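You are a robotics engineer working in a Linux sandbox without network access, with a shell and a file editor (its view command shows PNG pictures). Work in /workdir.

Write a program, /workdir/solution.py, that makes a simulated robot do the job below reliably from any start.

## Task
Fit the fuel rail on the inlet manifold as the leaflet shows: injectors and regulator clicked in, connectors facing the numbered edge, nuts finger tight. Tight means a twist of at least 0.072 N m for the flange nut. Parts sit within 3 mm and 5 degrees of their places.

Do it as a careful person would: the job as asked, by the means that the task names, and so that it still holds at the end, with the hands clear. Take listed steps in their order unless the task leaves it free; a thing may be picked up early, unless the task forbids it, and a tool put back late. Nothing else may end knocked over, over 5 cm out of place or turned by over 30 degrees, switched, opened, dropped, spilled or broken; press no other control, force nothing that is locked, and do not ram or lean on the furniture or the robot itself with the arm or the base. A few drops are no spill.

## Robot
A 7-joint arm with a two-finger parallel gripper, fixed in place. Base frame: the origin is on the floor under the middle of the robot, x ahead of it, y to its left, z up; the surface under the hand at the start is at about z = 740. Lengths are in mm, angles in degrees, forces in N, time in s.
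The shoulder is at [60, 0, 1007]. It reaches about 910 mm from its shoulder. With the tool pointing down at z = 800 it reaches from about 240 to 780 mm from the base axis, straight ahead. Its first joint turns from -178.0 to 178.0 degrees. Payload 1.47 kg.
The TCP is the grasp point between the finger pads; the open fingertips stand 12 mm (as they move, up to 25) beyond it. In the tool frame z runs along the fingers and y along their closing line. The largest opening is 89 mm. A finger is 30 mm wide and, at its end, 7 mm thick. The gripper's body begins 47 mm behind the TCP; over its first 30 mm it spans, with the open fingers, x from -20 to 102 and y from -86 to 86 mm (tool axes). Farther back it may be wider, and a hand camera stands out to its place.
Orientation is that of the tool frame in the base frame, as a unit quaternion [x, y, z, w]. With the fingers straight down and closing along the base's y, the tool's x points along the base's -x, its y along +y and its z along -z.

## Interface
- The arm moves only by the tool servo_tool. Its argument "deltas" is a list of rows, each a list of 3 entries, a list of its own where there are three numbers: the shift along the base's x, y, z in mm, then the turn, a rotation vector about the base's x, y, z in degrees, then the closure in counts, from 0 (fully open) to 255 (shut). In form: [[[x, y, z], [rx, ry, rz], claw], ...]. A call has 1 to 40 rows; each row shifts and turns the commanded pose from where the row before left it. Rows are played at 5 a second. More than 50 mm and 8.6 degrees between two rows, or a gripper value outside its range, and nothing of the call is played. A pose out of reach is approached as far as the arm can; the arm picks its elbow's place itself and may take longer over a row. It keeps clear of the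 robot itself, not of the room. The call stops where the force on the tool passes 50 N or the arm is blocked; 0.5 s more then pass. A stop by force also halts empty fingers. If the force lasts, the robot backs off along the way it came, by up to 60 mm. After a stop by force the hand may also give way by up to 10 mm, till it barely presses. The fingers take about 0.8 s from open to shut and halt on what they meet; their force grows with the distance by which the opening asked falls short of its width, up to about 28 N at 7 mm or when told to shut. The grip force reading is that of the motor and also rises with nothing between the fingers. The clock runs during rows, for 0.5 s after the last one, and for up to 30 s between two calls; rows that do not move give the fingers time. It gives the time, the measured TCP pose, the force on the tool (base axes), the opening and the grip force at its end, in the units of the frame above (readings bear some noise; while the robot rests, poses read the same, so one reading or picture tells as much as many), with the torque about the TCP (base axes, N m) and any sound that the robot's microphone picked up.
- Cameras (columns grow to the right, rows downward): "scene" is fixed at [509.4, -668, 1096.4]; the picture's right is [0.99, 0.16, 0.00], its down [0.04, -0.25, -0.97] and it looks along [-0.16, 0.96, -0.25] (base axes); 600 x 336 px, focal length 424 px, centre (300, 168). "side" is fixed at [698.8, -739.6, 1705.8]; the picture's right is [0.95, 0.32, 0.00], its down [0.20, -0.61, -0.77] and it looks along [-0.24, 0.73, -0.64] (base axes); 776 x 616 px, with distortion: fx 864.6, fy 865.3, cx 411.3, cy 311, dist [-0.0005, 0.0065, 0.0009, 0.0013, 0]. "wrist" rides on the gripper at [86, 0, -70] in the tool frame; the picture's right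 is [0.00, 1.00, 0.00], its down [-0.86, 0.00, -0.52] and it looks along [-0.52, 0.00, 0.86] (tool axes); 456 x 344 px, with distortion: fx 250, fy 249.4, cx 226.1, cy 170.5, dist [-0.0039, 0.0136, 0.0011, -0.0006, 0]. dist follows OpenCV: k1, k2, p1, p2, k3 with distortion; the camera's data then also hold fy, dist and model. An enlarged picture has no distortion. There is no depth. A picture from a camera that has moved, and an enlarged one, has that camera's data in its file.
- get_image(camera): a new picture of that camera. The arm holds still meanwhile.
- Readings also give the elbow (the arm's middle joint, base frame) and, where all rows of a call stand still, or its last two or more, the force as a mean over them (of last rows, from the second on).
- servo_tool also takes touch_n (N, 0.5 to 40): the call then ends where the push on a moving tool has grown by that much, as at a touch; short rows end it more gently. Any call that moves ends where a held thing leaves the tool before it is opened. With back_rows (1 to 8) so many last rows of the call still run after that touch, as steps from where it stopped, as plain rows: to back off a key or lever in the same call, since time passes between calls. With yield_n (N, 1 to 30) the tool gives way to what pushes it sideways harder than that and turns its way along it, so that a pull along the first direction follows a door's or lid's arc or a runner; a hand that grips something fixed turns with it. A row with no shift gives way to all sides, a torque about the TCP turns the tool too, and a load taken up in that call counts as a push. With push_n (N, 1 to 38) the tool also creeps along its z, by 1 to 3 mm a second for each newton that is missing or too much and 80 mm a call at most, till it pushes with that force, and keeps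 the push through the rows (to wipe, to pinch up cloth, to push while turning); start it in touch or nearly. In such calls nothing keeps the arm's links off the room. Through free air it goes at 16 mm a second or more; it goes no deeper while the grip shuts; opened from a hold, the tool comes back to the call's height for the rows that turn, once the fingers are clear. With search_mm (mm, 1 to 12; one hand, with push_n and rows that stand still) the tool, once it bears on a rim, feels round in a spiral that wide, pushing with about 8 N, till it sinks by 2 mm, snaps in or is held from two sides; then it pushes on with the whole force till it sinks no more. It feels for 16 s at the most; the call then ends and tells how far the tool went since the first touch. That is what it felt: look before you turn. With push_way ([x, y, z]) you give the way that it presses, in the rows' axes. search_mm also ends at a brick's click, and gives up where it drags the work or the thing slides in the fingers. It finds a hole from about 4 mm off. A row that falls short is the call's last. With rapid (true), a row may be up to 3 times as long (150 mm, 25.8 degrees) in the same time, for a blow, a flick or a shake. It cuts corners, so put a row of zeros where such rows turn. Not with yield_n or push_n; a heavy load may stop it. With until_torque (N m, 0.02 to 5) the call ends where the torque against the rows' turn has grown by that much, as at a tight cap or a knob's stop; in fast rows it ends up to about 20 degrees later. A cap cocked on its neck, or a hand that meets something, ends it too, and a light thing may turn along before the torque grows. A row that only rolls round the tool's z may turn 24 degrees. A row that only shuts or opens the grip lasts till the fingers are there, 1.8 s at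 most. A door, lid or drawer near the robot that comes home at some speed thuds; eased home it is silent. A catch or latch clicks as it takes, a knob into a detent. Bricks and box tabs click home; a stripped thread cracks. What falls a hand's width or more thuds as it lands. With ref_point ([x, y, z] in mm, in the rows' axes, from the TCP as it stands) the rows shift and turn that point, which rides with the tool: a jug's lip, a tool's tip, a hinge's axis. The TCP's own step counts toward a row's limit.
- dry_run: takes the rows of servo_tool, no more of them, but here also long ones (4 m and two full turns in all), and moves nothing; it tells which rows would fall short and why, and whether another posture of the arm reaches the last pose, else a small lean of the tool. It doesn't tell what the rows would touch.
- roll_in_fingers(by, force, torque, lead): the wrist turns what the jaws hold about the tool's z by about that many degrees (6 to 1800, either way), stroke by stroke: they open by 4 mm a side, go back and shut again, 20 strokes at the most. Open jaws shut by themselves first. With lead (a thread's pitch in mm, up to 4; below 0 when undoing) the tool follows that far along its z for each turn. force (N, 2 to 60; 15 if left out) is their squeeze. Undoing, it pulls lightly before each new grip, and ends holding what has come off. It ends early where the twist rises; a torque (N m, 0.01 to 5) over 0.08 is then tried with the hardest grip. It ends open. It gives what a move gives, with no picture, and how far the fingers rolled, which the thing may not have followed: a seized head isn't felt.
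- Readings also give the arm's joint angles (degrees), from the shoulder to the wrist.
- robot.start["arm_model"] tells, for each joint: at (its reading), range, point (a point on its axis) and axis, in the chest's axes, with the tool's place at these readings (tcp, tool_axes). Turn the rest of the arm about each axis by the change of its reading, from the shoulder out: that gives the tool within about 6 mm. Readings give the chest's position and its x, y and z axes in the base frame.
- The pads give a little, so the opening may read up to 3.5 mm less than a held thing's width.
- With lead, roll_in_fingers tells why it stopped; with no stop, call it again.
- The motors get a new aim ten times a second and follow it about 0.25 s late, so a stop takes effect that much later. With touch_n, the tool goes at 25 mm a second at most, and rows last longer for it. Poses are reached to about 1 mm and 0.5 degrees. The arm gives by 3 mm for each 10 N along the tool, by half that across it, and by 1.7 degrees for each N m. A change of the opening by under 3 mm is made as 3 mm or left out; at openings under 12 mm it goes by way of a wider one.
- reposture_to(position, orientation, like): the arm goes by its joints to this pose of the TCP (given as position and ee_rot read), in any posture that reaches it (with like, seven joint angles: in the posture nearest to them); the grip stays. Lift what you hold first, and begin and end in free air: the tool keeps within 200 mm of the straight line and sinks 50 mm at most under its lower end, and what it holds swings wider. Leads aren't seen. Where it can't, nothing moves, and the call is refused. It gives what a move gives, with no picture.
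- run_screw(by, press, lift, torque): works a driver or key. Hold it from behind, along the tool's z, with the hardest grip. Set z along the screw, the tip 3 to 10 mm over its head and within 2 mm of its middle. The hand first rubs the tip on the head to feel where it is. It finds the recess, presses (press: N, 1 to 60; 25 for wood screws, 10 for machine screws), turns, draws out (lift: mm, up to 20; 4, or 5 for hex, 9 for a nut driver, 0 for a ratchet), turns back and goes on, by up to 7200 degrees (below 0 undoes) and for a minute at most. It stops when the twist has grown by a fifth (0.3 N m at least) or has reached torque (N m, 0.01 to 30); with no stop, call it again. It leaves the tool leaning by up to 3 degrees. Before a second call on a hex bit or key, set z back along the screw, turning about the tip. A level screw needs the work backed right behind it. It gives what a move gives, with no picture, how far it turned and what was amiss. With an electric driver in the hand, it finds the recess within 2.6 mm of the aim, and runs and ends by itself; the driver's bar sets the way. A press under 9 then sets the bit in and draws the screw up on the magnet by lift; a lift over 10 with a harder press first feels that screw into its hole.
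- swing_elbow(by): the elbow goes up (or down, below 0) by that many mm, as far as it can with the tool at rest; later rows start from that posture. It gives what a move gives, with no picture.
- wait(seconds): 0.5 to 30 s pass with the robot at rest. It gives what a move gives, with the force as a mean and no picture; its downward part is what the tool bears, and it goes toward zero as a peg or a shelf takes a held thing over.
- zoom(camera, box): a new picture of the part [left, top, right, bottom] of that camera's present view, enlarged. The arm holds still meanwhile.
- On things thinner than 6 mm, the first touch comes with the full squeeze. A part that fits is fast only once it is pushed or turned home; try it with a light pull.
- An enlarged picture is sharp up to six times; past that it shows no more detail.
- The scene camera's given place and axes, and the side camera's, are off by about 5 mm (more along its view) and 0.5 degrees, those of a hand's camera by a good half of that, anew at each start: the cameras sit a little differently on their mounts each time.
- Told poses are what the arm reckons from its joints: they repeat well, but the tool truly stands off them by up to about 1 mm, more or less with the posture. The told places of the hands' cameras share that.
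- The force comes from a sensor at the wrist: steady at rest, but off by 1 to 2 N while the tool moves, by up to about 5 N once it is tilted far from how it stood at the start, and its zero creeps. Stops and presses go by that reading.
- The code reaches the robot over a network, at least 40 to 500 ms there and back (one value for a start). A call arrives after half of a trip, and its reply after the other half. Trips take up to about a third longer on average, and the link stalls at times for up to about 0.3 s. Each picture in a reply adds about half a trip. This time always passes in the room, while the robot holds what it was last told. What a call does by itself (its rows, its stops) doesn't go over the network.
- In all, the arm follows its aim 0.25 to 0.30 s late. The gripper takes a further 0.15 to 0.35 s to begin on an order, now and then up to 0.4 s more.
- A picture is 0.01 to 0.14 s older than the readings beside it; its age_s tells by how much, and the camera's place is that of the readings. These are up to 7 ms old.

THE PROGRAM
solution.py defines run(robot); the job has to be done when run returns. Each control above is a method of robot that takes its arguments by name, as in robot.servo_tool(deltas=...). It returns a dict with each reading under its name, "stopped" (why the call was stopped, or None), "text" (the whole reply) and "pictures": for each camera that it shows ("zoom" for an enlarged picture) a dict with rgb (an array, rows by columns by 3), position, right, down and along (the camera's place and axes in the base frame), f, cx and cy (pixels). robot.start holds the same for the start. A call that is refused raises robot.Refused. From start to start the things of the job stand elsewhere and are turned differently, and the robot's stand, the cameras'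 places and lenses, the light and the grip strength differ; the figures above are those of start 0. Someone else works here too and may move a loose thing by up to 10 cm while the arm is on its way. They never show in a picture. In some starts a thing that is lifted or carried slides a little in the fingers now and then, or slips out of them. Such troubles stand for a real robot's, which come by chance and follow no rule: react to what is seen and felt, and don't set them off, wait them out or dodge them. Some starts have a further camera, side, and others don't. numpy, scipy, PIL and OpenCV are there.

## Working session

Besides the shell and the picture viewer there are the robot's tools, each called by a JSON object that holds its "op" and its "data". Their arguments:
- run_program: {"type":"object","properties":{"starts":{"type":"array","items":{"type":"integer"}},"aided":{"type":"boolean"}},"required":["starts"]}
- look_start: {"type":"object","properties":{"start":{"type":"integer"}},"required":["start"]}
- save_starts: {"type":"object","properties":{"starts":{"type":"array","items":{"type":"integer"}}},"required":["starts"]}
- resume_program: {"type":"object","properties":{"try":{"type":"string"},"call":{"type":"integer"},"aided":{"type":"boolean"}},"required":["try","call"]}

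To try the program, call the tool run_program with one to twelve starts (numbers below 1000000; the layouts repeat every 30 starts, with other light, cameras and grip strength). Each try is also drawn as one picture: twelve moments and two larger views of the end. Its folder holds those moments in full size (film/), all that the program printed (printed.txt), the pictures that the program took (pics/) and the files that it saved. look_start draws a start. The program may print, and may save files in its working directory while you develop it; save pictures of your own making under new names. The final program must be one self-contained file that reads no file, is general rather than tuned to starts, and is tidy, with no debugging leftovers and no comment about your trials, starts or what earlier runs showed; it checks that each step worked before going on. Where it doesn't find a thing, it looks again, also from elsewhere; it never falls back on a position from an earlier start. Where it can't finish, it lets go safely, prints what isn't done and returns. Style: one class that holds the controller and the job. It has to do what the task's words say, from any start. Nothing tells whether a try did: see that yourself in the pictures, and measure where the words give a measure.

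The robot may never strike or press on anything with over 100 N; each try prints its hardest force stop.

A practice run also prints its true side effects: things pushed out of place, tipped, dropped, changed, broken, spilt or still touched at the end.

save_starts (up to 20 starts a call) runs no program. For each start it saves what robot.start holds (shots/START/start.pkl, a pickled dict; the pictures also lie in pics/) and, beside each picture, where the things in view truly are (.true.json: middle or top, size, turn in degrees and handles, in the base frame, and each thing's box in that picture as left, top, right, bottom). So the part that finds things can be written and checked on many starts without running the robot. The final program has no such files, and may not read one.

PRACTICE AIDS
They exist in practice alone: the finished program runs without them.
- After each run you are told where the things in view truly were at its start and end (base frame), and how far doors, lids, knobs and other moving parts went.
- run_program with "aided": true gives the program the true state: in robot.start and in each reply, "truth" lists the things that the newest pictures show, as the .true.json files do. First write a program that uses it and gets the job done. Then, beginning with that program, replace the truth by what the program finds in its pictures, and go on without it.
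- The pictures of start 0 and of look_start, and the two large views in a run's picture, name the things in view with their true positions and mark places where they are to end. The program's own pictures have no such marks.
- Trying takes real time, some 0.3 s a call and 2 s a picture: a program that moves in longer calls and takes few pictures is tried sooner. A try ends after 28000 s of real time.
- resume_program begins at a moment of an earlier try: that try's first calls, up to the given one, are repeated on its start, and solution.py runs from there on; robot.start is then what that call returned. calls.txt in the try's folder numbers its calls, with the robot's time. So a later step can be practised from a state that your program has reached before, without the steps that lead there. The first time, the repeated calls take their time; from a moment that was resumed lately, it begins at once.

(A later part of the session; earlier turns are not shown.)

{"op": "run_program", "data": {"starts": [162,163,164,165,166,167,168,169,170,171,172,173]}}

```text
start 162: the program ran to its end; ended at 1366 s after 521 calls; force stops 0; side effects: none; picture: runs/046_start162/film.png
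truly, at the start (base frame, mm): fuel rail middle [352.0, -33.0, 762.0], turned -89.0 degrees; rail spacer middle [286.0, -239.0, 750.0], turned 129.0 degrees; rail spacer middle [419.0, -111.0, 750.0], turned 43.0 degrees; fuel injector middle [380.0, 8.0, 750.0], turned -6.0 degrees; fuel injector middle [259.0, 108.0, 750.0], turned 118.0 degrees; fuel injector middle [366.0, 370.0, 750.0], turned -21.0 degrees; fuel injector middle [500.0, 411.0, 750.0], turned -7.0 degrees; pressure regulator middle [442.0, -335.0, 761.0], turned -124.0 degrees; flange nut middle [313.0, -348.0, 745.0], turned 156.0 degrees; flange nut middle [577.0, -419.0, 745.0], turned -69.0 degrees; injector block middle [450.0, 290.0, 751.0], turned -90.0 degrees
truly, at the end (base frame, mm): fuel rail middle [486.0, -36.0, 850.0], turned -90.0 degrees; rail spacer middle [502.0, 46.0, 843.0], turned 158.0 degrees; rail spacer middle [502.0, -146.0, 843.0], turned 14.0 degrees; fuel injector middle [463.0, -2.0, 806.0], turned -91.0 degrees; fuel injector middle [463.0, -194.0, 806.0], turned -90.0 degrees; fuel injector middle [463.0, -98.0, 806.0], turned -90.0 degrees; fuel injector middle [463.0, 94.0, 806.0], turned -89.0 degrees; pressure regulator middle [471.0, -218.0, 892.0], turned -28.0 degrees; flange nut middle [503.0, -146.0, 864.0], turned 135.0 degrees; flange nut middle [503.0, 46.0, 864.0], turned -64.0 degrees; regulator block middle [526.0, -333.0, 751.0], turned -66.0 degrees
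All parts are fitted.

start 163: the program ran to its end; ended at 1821 s after 643 calls; force stops 0; side effects: none; picture: runs/046_start163/film.png
truly, at the start (base frame, mm): fuel rail middle [379.0, 193.0, 762.0], turned -46.0 degrees; rail spacer middle [638.0, 6.0, 750.0], turned 32.0 degrees; rail spacer middle [850.0, 128.0, 750.0], turned -50.0 degrees; fuel injector middle [332.0, 672.0, 750.0], turned 179.0 degrees; fuel injector middle [217.0, 686.0, 750.0], turned 137.0 degrees; fuel injector middle [308.0, 393.0, 761.0], turned -82.0 degrees; fuel injector middle [503.0, 465.0, 750.0], turned -18.0 degrees; pressure regulator middle [465.0, 175.0, 760.0], turned -31.0 degrees; flange nut middle [562.0, 6.0, 745.0], turned 86.0 degrees; flange nut middle [496.0, -4.0, 745.0], turned 172.0 degrees
truly, at the end (base frame, mm): fuel rail middle [475.0, 283.0, 850.0], turned -45.0 degrees; rail spacer middle [429.0, 352.0, 843.0], turned 44.0 degrees; rail spacer middle [565.0, 216.0, 843.0], turned 70.0 degrees; fuel injector middle [503.0, 223.0, 806.0], turned -45.0 degrees; fuel injector middle [435.0, 291.0, 806.0], turned -46.0 degrees; fuel injector middle [571.0, 155.0, 806.0], turned -45.0 degrees; fuel injector middle [367.0, 359.0, 806.0], turned -45.0 degrees; pressure regulator middle [593.0, 144.0, 892.0], turned -137.0 degrees; flange nut middle [565.0, 217.0, 864.0], turned -86.0 degrees; flange nut middle [429.0, 353.0, 864.0], turned -178.0 degrees; regulator block middle [764.0, 85.0, 751.0], turned -45.0 degrees
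Trying again: the fingers missed the injector.
Trying again: the nut slipped.
All parts are fitted.

start 164: the program ran to its end; ended at 1569 s after 576 calls; force stops 0; side effects: none; picture: runs/046_start164/film.png
truly, at the start (base frame, mm): fuel rail middle [471.0, 138.0, 762.0], turned 138.0 degrees; rail spacer middle [467.0, -20.0, 750.0], turned -120.0 degrees; rail spacer middle [514.0, -48.0, 750.0], turned -134.0 degrees; fuel injector middle [289.0, 481.0, 753.0], turned 132.0 degrees; fuel injector middle [89.0, 424.0, 750.0], turned 31.0 degrees; fuel injector middle [361.0, 572.0, 750.0], turned 53.0 degrees; fuel injector middle [51.0, 558.0, 750.0], turned -120.0 degrees; pressure regulator middle [774.0, 21.0, 761.0], turned 110.0 degrees; flange nut middle [629.0, -33.0, 745.0], turned -7.0 degrees; flange nut middle [653.0, -88.0, 745.0], turned -129.0 degrees
truly, at the end (base frame, mm): fuel rail middle [440.0, 319.0, 850.0], turned -45.0 degrees; rail spacer middle [529.0, 252.0, 843.0], turned -89.0 degrees; rail spacer middle [393.0, 388.0, 843.0], turned -74.0 degrees; fuel injector middle [535.0, 190.0, 806.0], turned -45.0 degrees; fuel injector middle [332.0, 394.0, 806.0], turned -44.0 degrees; fuel injector middle [400.0, 326.0, 806.0], turned -44.0 degrees; fuel injector middle [468.0, 258.0, 806.0], turned -45.0 degrees; pressure regulator middle [558.0, 179.0, 892.0], turned -13.0 degrees; flange nut middle [530.0, 252.0, 864.0], turned 17.0 degrees; flange nut middle [394.0, 388.0, 864.0], turned -102.0 degrees; regulator block middle [728.0, 120.0, 751.0], turned -45.0 degrees; fuel rail leaflet middle [728.0, 441.0, 873.0], turned -57.0 degrees
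Trying again: the fingers missed the injector.
Trying again: the fingers missed the nut.
All parts are fitted.

start 165: the program ran to its end; ended at 1286 s after 465 calls; force stops 0; side effects: none; picture: runs/046_start165/film.png
truly, at the start (base frame, mm): fuel rail middle [312.0, -89.0, 762.0], turned -82.0 degrees; rail spacer middle [418.0, -104.0, 750.0], turned -162.0 degrees; rail spacer middle [567.0, -552.0, 750.0], turned -122.0 degrees; fuel injector middle [446.0, 284.0, 750.0], turned -173.0 degrees; fuel injector middle [350.0, 204.0, 750.0], turned 171.0 degrees; fuel injector middle [535.0, 132.0, 750.0], turned 171.0 degrees; fuel injector middle [425.0, 6.0, 753.0], turned 164.0 degrees; pressure regulator middle [352.0, -433.0, 761.0], turned -165.0 degrees; flange nut middle [467.0, -442.0, 745.0], turned 145.0 degrees; flange nut middle [323.0, -391.0, 745.0], turned -111.0 degrees; injector block middle [450.0, 190.0, 751.0], turned -90.0 degrees
truly, at the end (base frame, mm): fuel rail middle [487.0, -136.0, 850.0], turned -90.0 degrees; rail spacer middle [503.0, -246.0, 843.0], turned 172.0 degrees; rail spacer middle [502.0, -53.0, 843.0], turned -115.0 degrees; fuel injector middle [463.0, -6.0, 806.0], turned -89.0 degrees; fuel injector middle [463.0, -102.0, 806.0], turned -90.0 degrees; fuel injector middle [463.0, -198.0, 806.0], turned -89.0 degrees; fuel injector middle [463.0, -294.0, 806.0], turned -89.0 degrees; pressure regulator middle [471.0, -318.0, 892.0], turned -53.0 degrees; flange nut middle [503.0, -54.0, 864.0], turned 118.0 degrees; flange nut middle [503.0, -246.0, 864.0], turned -100.0 degrees; fuel rail leaflet middle [767.0, -181.0, 873.0], turned -74.0 degrees; regulator block middle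 [550.0, -480.0, 751.0], turned -90.0 degrees
All parts are fitted.

start 166: the program ran to its end; ended at 1609 s after 584 calls; force stops 1, the hardest at 53 N; side effects: none; picture: runs/046_start166/film.png
truly, at the start (base frame, mm): fuel rail middle [350.0, -71.0, 762.0], turned -85.0 degrees; rail spacer middle [516.0, -590.0, 750.0], turned 119.0 degrees; rail spacer middle [400.0, -496.0, 750.0], turned -76.0 degrees; fuel injector middle [538.0, 134.0, 750.0], turned 88.0 degrees; fuel injector middle [561.0, 298.0, 750.0], turned -160.0 degrees; fuel injector middle [429.0, 200.0, 750.0], turned 23.0 degrees; fuel injector middle [465.0, 114.0, 750.0], turned -11.0 degrees; pressure regulator middle [297.0, -386.0, 761.0], turned 128.0 degrees; flange nut middle [279.0, -279.0, 745.0], turned 49.0 degrees; flange nut middle [262.0, -516.0, 745.0], turned 153.0 degrees
truly, at the end (base frame, mm): fuel rail middle [487.0, -136.0, 850.0], turned -90.0 degrees; rail spacer middle [502.0, -246.0, 843.0], turned -121.0 degrees; rail spacer middle [502.0, -54.0, 843.0], turned -20.0 degrees; fuel injector middle [463.0, -294.0, 806.0], turned -89.0 degrees; fuel injector middle [463.0, -102.0, 806.0], turned -89.0 degrees; fuel injector middle [463.0, -198.0, 806.0], turned -89.0 degrees; fuel injector middle [463.0, -6.0, 806.0], turned -87.0 degrees; pressure regulator middle [472.0, -318.0, 892.0], turned 59.0 degrees; flange nut middle [503.0, -54.0, 864.0], turned 57.0 degrees; flange nut middle [503.0, -246.0, 864.0], turned -99.0 degrees; regulator block middle [550.0, -480.0, 751.0], turned -90.0 degrees
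Trying again: the nut slipped.
Trying again: the arm fell short.
All parts are fitted.

start 167: the program ran to its end; ended at 1443 s after 511 calls; force stops 0; side effects: none; picture: runs/046_start167/film.png
truly, at the start (base frame, mm): fuel rail middle [315.0, -144.0, 762.0], turned 78.0 degrees; rail spacer middle [300.0, -398.0, 750.0], turned -39.0 degrees; rail spacer middle [420.0, -234.0, 750.0], turned 154.0 degrees; fuel injector middle [400.0, 315.0, 750.0], turned -115.0 degrees; fuel injector middle [552.0, 362.0, 750.0], turned 44.0 degrees; fuel injector middle [563.0, 261.0, 750.0], turned 170.0 degrees; fuel injector middle [319.0, 203.0, 750.0], turned 119.0 degrees; pressure regulator middle [446.0, -392.0, 761.0], turned 88.0 degrees; flange nut middle [628.0, -380.0, 745.0], turned 80.0 degrees; flange nut middle [605.0, -323.0, 745.0], turned -142.0 degrees; injector block middle [476.0, 243.0, 751.0], turned -91.0 degrees
truly, at the end (base frame, mm): fuel rail middle [487.0, -86.0, 850.0], turned -90.0 degrees; rail spacer middle [502.0, -4.0, 843.0], turned 22.0 degrees; rail spacer middle [502.0, -196.0, 843.0], turned 127.0 degrees; fuel injector middle [463.0, -52.0, 806.0], turned -90.0 degrees; fuel injector middle [463.0, 44.0, 806.0], turned -90.0 degrees; fuel injector middle [463.0, -244.0, 806.0], turned -88.0 degrees; fuel injector middle [463.0, -148.0, 806.0], turned -90.0 degrees; pressure regulator middle [471.0, -268.0, 892.0], turned -20.0 degrees; flange nut middle [503.0, -4.0, 864.0], turned 76.0 degrees; flange nut middle [503.0, -196.0, 864.0], turned -95.0 degrees; regulator block middle [501.0, -431.0, 751.0], turned -112.0 degrees
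Trying again: the regulator is not where it was seen.
All parts are fitted.

start 168: the program ran to its end; ended at 1478 s after 564 calls; force stops 0; side effects: none; picture: runs/046_start168/film.png
truly, at the start (base frame, mm): fuel rail middle [391.0, -36.0, 762.0], turned -90.0 degrees; rail spacer middle [480.0, -511.0, 750.0], turned 172.0 degrees; rail spacer middle [652.0, -284.0, 750.0], turned 11.0 degrees; fuel injector middle [554.0, 190.0, 752.0], turned 84.0 degrees; fuel injector middle [315.0, 128.0, 750.0], turned 133.0 degrees; fuel injector middle [465.0, 183.0, 750.0], turned -34.0 degrees; fuel injector middle [507.0, 413.0, 750.0], turned -12.0 degrees; pressure regulator middle [433.0, -326.0, 761.0], turned 31.0 degrees; flange nut middle [460.0, -107.0, 745.0], turned -38.0 degrees; flange nut middle [362.0, -389.0, 745.0], turned -103.0 degrees; injector block middle [500.0, 290.0, 751.0], turned -90.0 degrees
truly, at the end (base frame, mm): fuel rail middle [537.0, -36.0, 850.0], turned -90.0 degrees; rail spacer middle [552.0, 46.0, 843.0], turned -129.0 degrees; rail spacer middle [552.0, -146.0, 843.0], turned 43.0 degrees; fuel injector middle [513.0, -98.0, 806.0], turned -90.0 degrees; fuel injector middle [513.0, -194.0, 806.0], turned -90.0 degrees; fuel injector middle [513.0, -2.0, 806.0], turned -89.0 degrees; fuel injector middle [513.0, 94.0, 806.0], turned -90.0 degrees; pressure regulator middle [521.0, -218.0, 892.0], turned 72.0 degrees; flange nut middle [553.0, -146.0, 864.0], turned 51.0 degrees; flange nut middle [553.0, 46.0, 864.0], turned -64.0 degrees; regulator block middle [600.0, -380.0, 751.0], turned -90.0 degrees; fuel rail leaflet middle [830.0, -138.0, 873.0], turned -78.0 degrees
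Trying again: the injector slipped.
Trying again: the nut slipped.
All parts are fitted.

start 169: the program ran to its end; ended at 1269 s after 534 calls; force stops 21, the hardest at 116 N; side effects: none; picture: runs/046_start169/film.png
truly, at the start (base frame, mm): fuel rail middle [396.0, 230.0, 762.0], turned 145.0 degrees; rail spacer middle [625.0, 23.0, 750.0], turned 154.0 degrees; rail spacer middle [628.0, 148.0, 750.0], turned -146.0 degrees; fuel injector middle [77.0, 523.0, 750.0], turned -90.0 degrees; fuel injector middle [91.0, 665.0, 750.0], turned 118.0 degrees; fuel injector middle [109.0, 430.0, 750.0], turned -65.0 degrees; fuel injector middle [228.0, 503.0, 750.0], turned 65.0 degrees; pressure regulator middle [739.0, 311.0, 761.0], turned -44.0 degrees; flange nut middle [658.0, 214.0, 745.0], turned -103.0 degrees; flange nut middle [606.0, 406.0, 745.0], turned -69.0 degrees
truly, at the end (base frame, mm): fuel rail middle [396.0, 230.0, 762.0], turned 145.0 degrees; rail spacer middle [530.0, 324.0, 843.0], turned -173.0 degrees; rail spacer middle [394.0, 459.0, 843.0], turned -111.0 degrees; fuel injector middle [400.0, 397.0, 806.0], turned -45.0 degrees; fuel injector middle [468.0, 329.0, 806.0], turned -45.0 degrees; fuel injector middle [332.0, 465.0, 806.0], turned -44.0 degrees; fuel injector middle [535.0, 261.0, 806.0], turned -44.0 degrees; pressure regulator middle [739.0, 311.0, 761.0], turned -44.0 degrees; flange nut middle [658.0, 214.0, 745.0], turned -103.0 degrees; flange nut middle [607.0, 406.0, 745.0], turned -69.0 degrees; fuel rail leaflet middle [589.0, 621.0, 873.0], turned -44.0 degrees; regulator block middle [762.0, 241.0, 751.0], turned -70.0 degrees; injector block middle [192.0, 592.0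, 751.0], turned -24.0 degrees
Trying again: the fingers met something beside the part.
Trying again: the injector did not go into its place.
Trying again: the fingers met something beside the part.
Trying again: the fingers met something beside the part.
Trying again: the fingers missed the nut.
Trying again: no clear way for the hand.
Trying again: no clear way for the hand.
Trying again: it found no way there; nothing moved.
Trying again: stopped on the way: stopped in row 8: the arm was blocked (hand on something outside); the commanded pose is now the measured one.
Trying again: stopped on the way: stopped in row 9: the arm was blocked (hand on something outside); the commanded pose is now the measured one.
Trying again: stopped on the way out: stopped in row 2: the force on the tool passed its limit at 103 N (the readings are from after the stop); the commanded pose is now the measured one.
Trying again: stopped on the way out: stopped in row 1: the force on the tool passed its limit at 103 N (the readings are from after the stop); the commanded pose is now the measured one.
Trying again: stopped on the way out: stopped in row 1: the force on the tool passed its limit at 102 N (the readings are from after the stop); the commanded pose is now the measured one.
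Trying again: stopped on the way out: stopped in row 1: the force on the tool passed its limit at 104 N (the readings are from after the stop); the commanded pose is now the measured one.
The hand is not clear yet: stopped on the way out: stopped in row 1: the force on the tool passed its limit at 105 N (the readings are from after the stop); the commanded pose is now the measured one.
The hand is not clear yet: stopped on the way out: stopped in row 1: the force on the tool passed its limit at 105 N (the readings are from after the stop); the commanded pose is now the measured one.
The hand is not clear yet: stopped on the way out: stopped in row 1: the force on the tool passed its limit at 104 N (the readings are from after the stop); the commanded pose is now the measured one.
Not fitted: rail, nut 1, nut 2, regulator.

start 170: the program ran to its end; ended at 1402 s after 517 calls; force stops 0; side effects: none; picture: runs/046_start170/film.png
truly, at the start (base frame, mm): fuel rail middle [504.0, 189.0, 762.0], turned -46.0 degrees; rail spacer middle [660.0, -67.0, 750.0], turned -164.0 degrees; rail spacer middle [793.0, 141.0, 750.0], turned 146.0 degrees; fuel injector middle [171.0, 582.0, 750.0], turned 112.0 degrees; fuel injector middle [204.0, 359.0, 750.0], turned -25.0 degrees; fuel injector middle [329.0, 494.0, 754.0], turned 163.0 degrees; fuel injector middle [167.0, 426.0, 750.0], turned -26.0 degrees; pressure regulator middle [839.0, 19.0, 761.0], turned -46.0 degrees; flange nut middle [730.0, -130.0, 745.0], turned -108.0 degrees; flange nut middle [635.0, -17.0, 745.0], turned -171.0 degrees; regulator block middle [741.0, 81.0, 751.0], turned -38.0 degrees; fuel rail leaflet middle [751.0, 424.0, 873.0], turned -50.0 degrees
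truly, at the end (base frame, mm): fuel rail middle [511.0, 319.0, 850.0], turned -45.0 degrees; rail spacer middle [464.0, 387.0, 843.0], turned -103.0 degrees; rail spacer middle [600.0, 252.0, 843.0], turned -95.0 degrees; fuel injector middle [403.0, 394.0, 806.0], turned -44.0 degrees; fuel injector middle [470.0, 326.0, 806.0], turned -45.0 degrees; fuel injector middle [606.0, 190.0, 806.0], turned -45.0 degrees; fuel injector middle [538.0, 258.0, 806.0], turned -44.0 degrees; pressure regulator middle [629.0, 179.0, 892.0], turned -49.0 degrees; flange nut middle [465.0, 388.0, 864.0], turned -66.0 degrees; flange nut middle [600.0, 252.0, 864.0], turned -158.0 degrees; regulator block middle [741.0, 81.0, 751.0], turned -38.0 degrees; fuel rail leaflet middle [751.0, 424.0, 873.0], turned -50.0 degrees
All parts are fitted.

start 171: the program ran to its end; ended at 1242 s after 460 calls; force stops 0; side effects: none; picture: runs/046_start171/film.png
truly, at the start (base frame, mm): fuel rail middle [513.0, -15.0, 762.0], turned -91.0 degrees; rail spacer middle [423.0, -88.0, 750.0], turned 3.0 degrees; rail spacer middle [725.0, -240.0, 750.0], turned 158.0 degrees; fuel injector middle [360.0, 99.0, 750.0], turned -121.0 degrees; fuel injector middle [519.0, 398.0, 750.0], turned 11.0 degrees; fuel injector middle [550.0, 320.0, 750.0], turned -10.0 degrees; fuel injector middle [566.0, 269.0, 750.0], turned -50.0 degrees; pressure regulator middle [402.0, -456.0, 761.0], turned -35.0 degrees; flange nut middle [585.0, -487.0, 745.0], turned -156.0 degrees; flange nut middle [573.0, -297.0, 745.0], turned 57.0 degrees; injector block middle [453.0, 295.0, 751.0], turned -78.0 degrees
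truly, at the end (base frame, mm): fuel rail middle [587.0, -36.0, 850.0], turned -90.0 degrees; rail spacer middle [602.0, 46.0, 843.0], turned 38.0 degrees; rail spacer middle [602.0, -146.0, 843.0], turned 162.0 degrees; fuel injector middle [563.0, -2.0, 806.0], turned -90.0 degrees; fuel injector middle [563.0, 94.0, 806.0], turned -89.0 degrees; fuel injector middle [563.0, -98.0, 806.0], turned -89.0 degrees; fuel injector middle [563.0, -194.0, 806.0], turned -88.0 degrees; pressure regulator middle [570.0, -218.0, 892.0], turned 78.0 degrees; flange nut middle [603.0, 46.0, 864.0], turned -116.0 degrees; flange nut middle [603.0, -146.0, 864.0], turned 69.0 degrees; regulator block middle [650.0, -380.0, 751.0], turned -90.0 degrees
All parts are fitted.

start 172: the program ran to its end; ended at 1521 s after 574 calls; force stops 0; side effects: none; picture: runs/046_start172/film.png
truly, at the start (base frame, mm): fuel rail middle [491.0, -36.0, 762.0], turned -90.0 degrees; rail spacer middle [553.0, -63.0, 750.0], turned -176.0 degrees; rail spacer middle [766.0, -288.0, 750.0], turned -124.0 degrees; fuel injector middle [578.0, 127.0, 753.0], turned -180.0 degrees; fuel injector middle [717.0, 213.0, 750.0], turned 11.0 degrees; fuel injector middle [712.0, 292.0, 750.0], turned -165.0 degrees; fuel injector middle [437.0, 94.0, 750.0], turned 34.0 degrees; pressure regulator middle [648.0, -453.0, 761.0], turned 0.0 degrees; flange nut middle [541.0, -231.0, 745.0], turned -178.0 degrees; flange nut middle [575.0, -250.0, 745.0], turned -155.0 degrees
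truly, at the end (base frame, mm): fuel rail middle [637.0, -36.0, 850.0], turned -90.0 degrees; rail spacer middle [652.0, 46.0, 843.0], turned -176.0 degrees; rail spacer middle [652.0, -146.0, 843.0], turned 22.0 degrees; fuel injector middle [613.0, -194.0, 806.0], turned -90.0 degrees; fuel injector middle [613.0, -2.0, 806.0], turned -91.0 degrees; fuel injector middle [613.0, 94.0, 806.0], turned -90.0 degrees; fuel injector middle [613.0, -98.0, 806.0], turned -90.0 degrees; pressure regulator middle [622.0, -218.0, 892.0], turned -73.0 degrees; flange nut middle [653.0, 46.0, 864.0], turned 180.0 degrees; flange nut middle [653.0, -146.0, 864.0], turned -173.0 degrees
All parts are fitted.

start 173: the program ran to its end; ended at 1423 s after 519 calls; force stops 0; side effects: none; picture: runs/046_start173/film.png
truly, at the start (base frame, mm): fuel rail middle [282.0, 213.0, 762.0], turned -48.0 degrees; rail spacer middle [719.0, 50.0, 750.0], turned 125.0 degrees; rail spacer middle [544.0, 0.0, 750.0], turned -70.0 degrees; fuel injector middle [310.0, 573.0, 753.0], turned 101.0 degrees; fuel injector middle [299.0, 369.0, 750.0], turned 21.0 degrees; fuel injector middle [105.0, 424.0, 750.0], turned 133.0 degrees; fuel injector middle [128.0, 685.0, 750.0], turned 134.0 degrees; pressure regulator middle [527.0, 82.0, 764.0], turned -151.0 degrees; flange nut middle [677.0, -53.0, 745.0], turned 141.0 degrees; flange nut middle [606.0, 46.0, 745.0], turned -108.0 degrees; fuel rail leaflet middle [559.0, 572.0, 873.0], turned -35.0 degrees
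truly, at the end (base frame, mm): fuel rail middle [405.0, 354.0, 850.0], turned -45.0 degrees; rail spacer middle [359.0, 423.0, 843.0], turned -176.0 degrees; rail spacer middle [494.0, 287.0, 843.0], turned -40.0 degrees; fuel injector middle [500.0, 226.0, 806.0], turned -45.0 degrees; fuel injector middle [364.0, 361.0, 806.0], turned -43.0 degrees; fuel injector middle [297.0, 429.0, 806.0], turned -44.0 degrees; fuel injector middle [432.0, 293.0, 806.0], turned -44.0 degrees; pressure regulator middle [523.0, 214.0, 892.0], turned 121.0 degrees; flange nut middle [359.0, 423.0, 864.0], turned -171.0 degrees; flange nut middle [494.0, 288.0, 864.0], turned -99.0 degrees; regulator block middle [693.0, 155.0, 751.0], turned -45.0 degrees
All parts are fitted.
```

View /workdir/runs/046_start169/film.png

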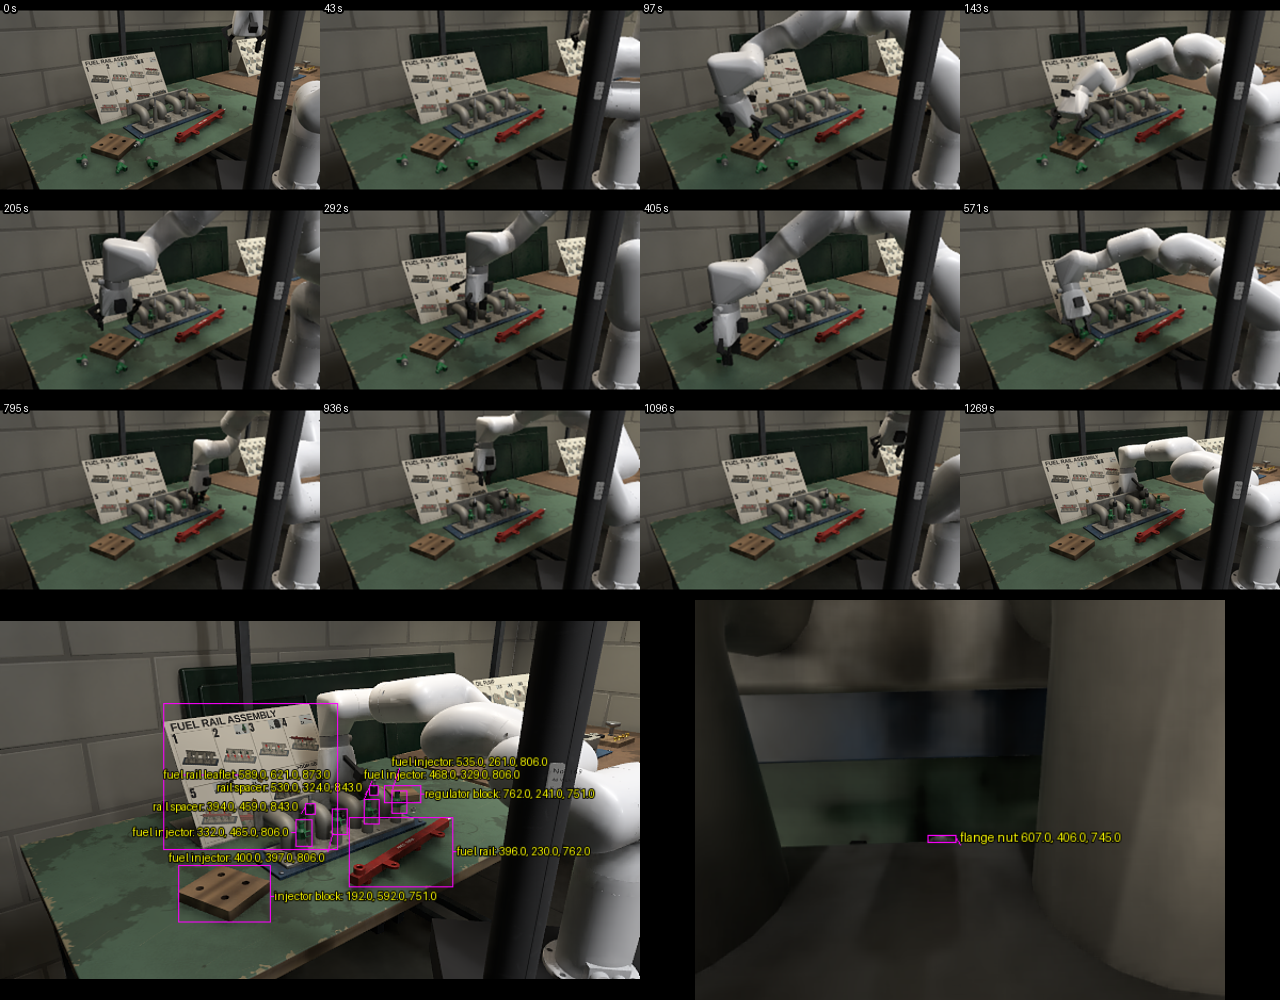

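```bash
cd /workdir; ls runs/046_start169 runs/046_start169/pics | head -30; ls runs/046_start169/pics | wc -l; cat harness.py; cat cl.py; cat dev_res.py; cat dev_full.py; cat res.txt
```

```text
runs/046_start169:
calls.txt
film
film.png
pics
printed.txt
solution.py

runs/046_start169/pics:
000_scene.json
000_scene.png
000_side.json
000_side.png
000_wrist.json
000_wrist.png
003_zoom.json
003_zoom.png
006_zoom.json
006_zoom.png
009_zoom.json
009_zoom.png
011_zoom.json
011_zoom.png
016_zoom.json
016_zoom.png
018_zoom.json
018_zoom.png
021_zoom.json
021_zoom.png
023_zoom.json
250
import sys,time,pickle,traceback,os
sys.path.insert(0,'/workdir')
import numpy as np, cv2, job
from job import *
from t_see import draw,terr,NAMES
def r1(x): return np.round(np.asarray(x,float),1).tolist()
def desc(t):
    return f"{t.kind}@{r1(middle(t))} ax{np.round(t.pose[:3,2],2).tolist()} yaw{heading(t.pose[:3,0]):.1f} m{getattr(t,'match',0):.2f} s{t.score:.2f}"
class Spy:
    def __init__(s,r): s.r=r; s.n=0; s.start=r.start; s.Refused=r.Refused; s.truth=None
    def __getattr__(s,k):
        f=getattr(s.r,k)
        def g(**kw):
            s.n+=1; o=f(**kw)
            if o.get('truth'): s.truth=o['truth']
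            return o
        return g
class Dbg(FuelRailJob):
    def log(s,*a):
        with open('log.txt','a') as f: print(f"[{s.robot.n} {s.reply['time']:.0f}s]",*a,file=f)
    def setup(s): s.views=[]; s.calls=[]; s.depth=0; s.t0=time.time()
    def develop(s,p,tool,gap):
        v=super().develop(p,tool,gap); s.views.append(dict(pic={k:p[k] for k in ('rgb','right','down','along','position','f','cx','cy')},tool=tool,gap=gap,n=s.robot.n,truth=s.robot.truth,things=pickle.dumps(s.things),held=pickle.dumps(s.held))); return v
    def note(s,r):
        s.reply=r; o=r['stopped']
        if (o and 'changed by as much' not in o and 'it sank' not in o) or r.get('heard'): s.log('   !',(o or '')[:60],r.get('heard'),[k[:30] for k in r if 'reach' in k],r['position'],'F',r['contact_force'],'gap',r['finger_gap'])
        s.calls.append((s.robot.n,{k:v for k,v in r.items() if k not in ('pictures','truth')}))
        return super().note(r)
    def travel(s,g,**k):
        try: super().travel(g,**k)
        finally:
            q=s.solve(s.tool[None])[0][0]; d=np.array(s.reply['joint angles'])-q
            if abs(d).max()>60: s.log('   posture',r1(s.reply['joint angles']),r1(q))
    def alltruth(s): return [t for d in s.views[-8:] if d['truth'] for t in (d['truth']['things'] if isinstance(d['truth'],dict) else d['truth'])]
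    def state(s): return {k:getattr(s,k) for k in ('things','mount','table','bench','manifold','held','claw','mirages','misses','tries','slipped_at','clicked','arm','chest','shoulder','lens')}
    def snap(s): pickle.dump(s.state(),open(f'state_{s.robot.n}.pkl','wb'))
    def dump(s):
        pickle.dump(dict(views=s.views,calls=s.calls,**s.state()),open('views.pkl','wb')); print('real',round(time.time()-s.t0),'calls',s.robot.n,'pics',len(s.views),'cpu',round(time.process_time()))
def wrap_(name,after=None,snap=False):
    if not hasattr(FuelRailJob,name): return
    def f(s,*a,**k):
        if snap: s.snap(); s.log('>>',name,*[r1(x) if isinstance(x,np.ndarray) and x.ndim==1 else x for x in a if isinstance(x,str) or (isinstance(x,np.ndarray) and x.ndim==1)])
        o=getattr(FuelRailJob,name)(s,*a,**k)
        if after: s.log(name,after(s,o,*a))
        return o
    setattr(Dbg,name,f)
wrap_('find_manifold',lambda s,o:desc(s.manifold))
wrap_('calibrate',lambda s,o:(r1(s.mount[:3,3]),np.round(spin(np.eye(4),s.mount),2).tolist(),r1(s.manifold.pose[:3,3]),r1(heading(s.manifold.pose[:3,0]))))
wrap_('survey',lambda s,o,*a:' '.join(f'{t.kind[:3]}{terr(t,s.alltruth()):.0f}'+(f'({t.doubt:.0f})' if t.doubt>1 else '') for t in s.things if not t.fixed))
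def tv(s,kind,c):
    T=s.robot.truth
    if not T: return ''
    T=[t for t in (T['things'] if isinstance(T,dict) else T) if t['name']==NAMES.get(kind,kind)]
    if not T: return 'no truth'
    t=min(T,key=lambda t:norm(c-t['centre']));return f"T{r1(t['centre']-c)} y{t['yaw']:.0f} t{t['tilt']}"
def cen(kind,P): return apply(P,(CORNERS[kind].min(0)+CORNERS[kind].max(0))/2)
wrap_('examine',lambda s,o,p,*a:f'{o} {desc(p)} {tv(s,p.kind,cen(p.kind,p.pose))}')
wrap_('standing',lambda s,o,k,P,*a:f'{o and desc(o)} {tv(s,k,cen(k,o.pose if o else P))}')
def _ih(s,o):
    P=s.tool@s.held.grip;return f'{tv(s,s.held.kind,cen(s.held.kind,P))} vs y{heading(P[:3,0]):.0f} t{np.degrees(np.arccos(min(1,P[2,2]))):.0f} #{len(s.views)-1}'
wrap_('spacer_on',lambda s,o,*a:bool(o))
wrap_('find_ring',lambda s,o,p,*a:o if o is None else r1(o-p))
wrap_('take',lambda s,o,p,g:f'{p.kind} gap {s.gap} w {g.width} cost {g.cost:.1f} z {np.round(g.tool[:3,2],2).tolist()} err {r1((s.tool-g.tool)[:3,3])}')
#wrap_('insert',lambda s,o,p,d:r1((s.tool@s.held.grip-p)[:3,3]))
wrap_('put_down',lambda s,o,p:r1((o.pose-p)[:3,3]))
wrap_('click_in',lambda s,o:o)
wrap_('run_down',lambda s,o,*a:o)
wrap_('rail_on',lambda s,o,seat:o and np.round(apply(o.pose,TABS)-apply(seat,TABS),1).tolist())
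wrap_('nut_on',lambda s,o,st:o and r1((inv(s.manifold.pose)@o.pose)[:3,3]-[*st[:2],TAB_TOP]))
wrap_('choose',lambda s,o,*a:f'cost {o.cost:.1f} aside {o.aside}')
for n in ('fit_injector','fit_spacer','fit_rail','fit_nut','fit_regulator'): wrap_(n,None,True)
def make(robot,state=None):
    sp=Spy(robot)
    job.print=lambda *a:(J.log(*a),str(a[0]).startswith(' ') or print(sp.n,str(a[0]).replace('Trying again: ','').replace('the ','')[:44],end='; '))
    if state is None:
        J=Dbg.__new__(Dbg); J.setup(); J.__init__(sp); J.troubles=(RuntimeError,robot.Refused)
    else:
        J=Dbg.__new__(Dbg); J.setup(); J.robot=sp; J.__dict__.update(pickle.load(open('/workdir/runs/'+state,'rb'))); [J.__dict__.setdefault(k,v) for k,v in dict(troubles=(RuntimeError,robot.Refused),misses=[],tries=0,clicked=False,slipped_at=None).items()]
        for t in J.things: t.__dict__.setdefault('doubt',0.);t.__dict__.setdefault('moves',0);t.__dict__.setdefault('askew',False)
        J.mirages=[m for m in J.mirages if not isinstance(m,tuple)]
        sp.n=int(state.split('_')[-1][:-4]); J.note(sp.wait(seconds=.5))
    return J
def guard(J,f):
    try: f()
    except Exception: J.log(traceback.format_exc());print(traceback.format_exc()[-150:])
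    finally: J.dump()
import pickle,sys,glob,os
from job import *
d=pickle.load(open(glob.glob(f'runs/{sys.argv[1]}*/views.pkl')[0],'rb'))
R=[tuple(map(int,a.split('-'))) for a in sys.argv[2:]]
for n,c in d['calls']:
    if any(a<=n<=b for a,b in R): print(n,c['time'],c['position'],np.round(c['ee_rot'],2).tolist(),'F',c['contact_force'],'M',c['moment'],'gap',c['finger_gap'],c['joint angles'] if 'j' in os.environ else '',(c['stopped'] or '')[:45],c.get('heard') or '')
import sys; sys.path.insert(0,'/workdir')
from harness import *
import glob
def run(robot):
    src,n,first=open('/workdir/res.txt').read().split()
    J=make(robot,f'{src}/state_{n}.pkl')
    def go():
        steps = [(f'injector {number}', J.fit_injector, boss) for number, boss in enumerate(BOSSES, 1)]
        steps += [(f'spacer {number}', J.fit_spacer, stud) for number, stud in enumerate(STUDS, 1)]
        steps += [('rail', J.fit_rail)]
        steps += [(f'nut {number}', J.fit_nut, stud) for number, stud in enumerate(STUDS, 1)]
        steps += [('regulator', J.fit_regulator)]
        steps=steps[int(first):]
        while steps and J.attempt(*steps[0][1:]): steps.pop(0)
        J.withdraw();print('left',len(steps))
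    guard(J,go)
import sys; sys.path.insert(0,'/workdir')
from harness import *
def run(robot):
    J=make(robot); guard(J,J.run)
034_start109 313 6
```

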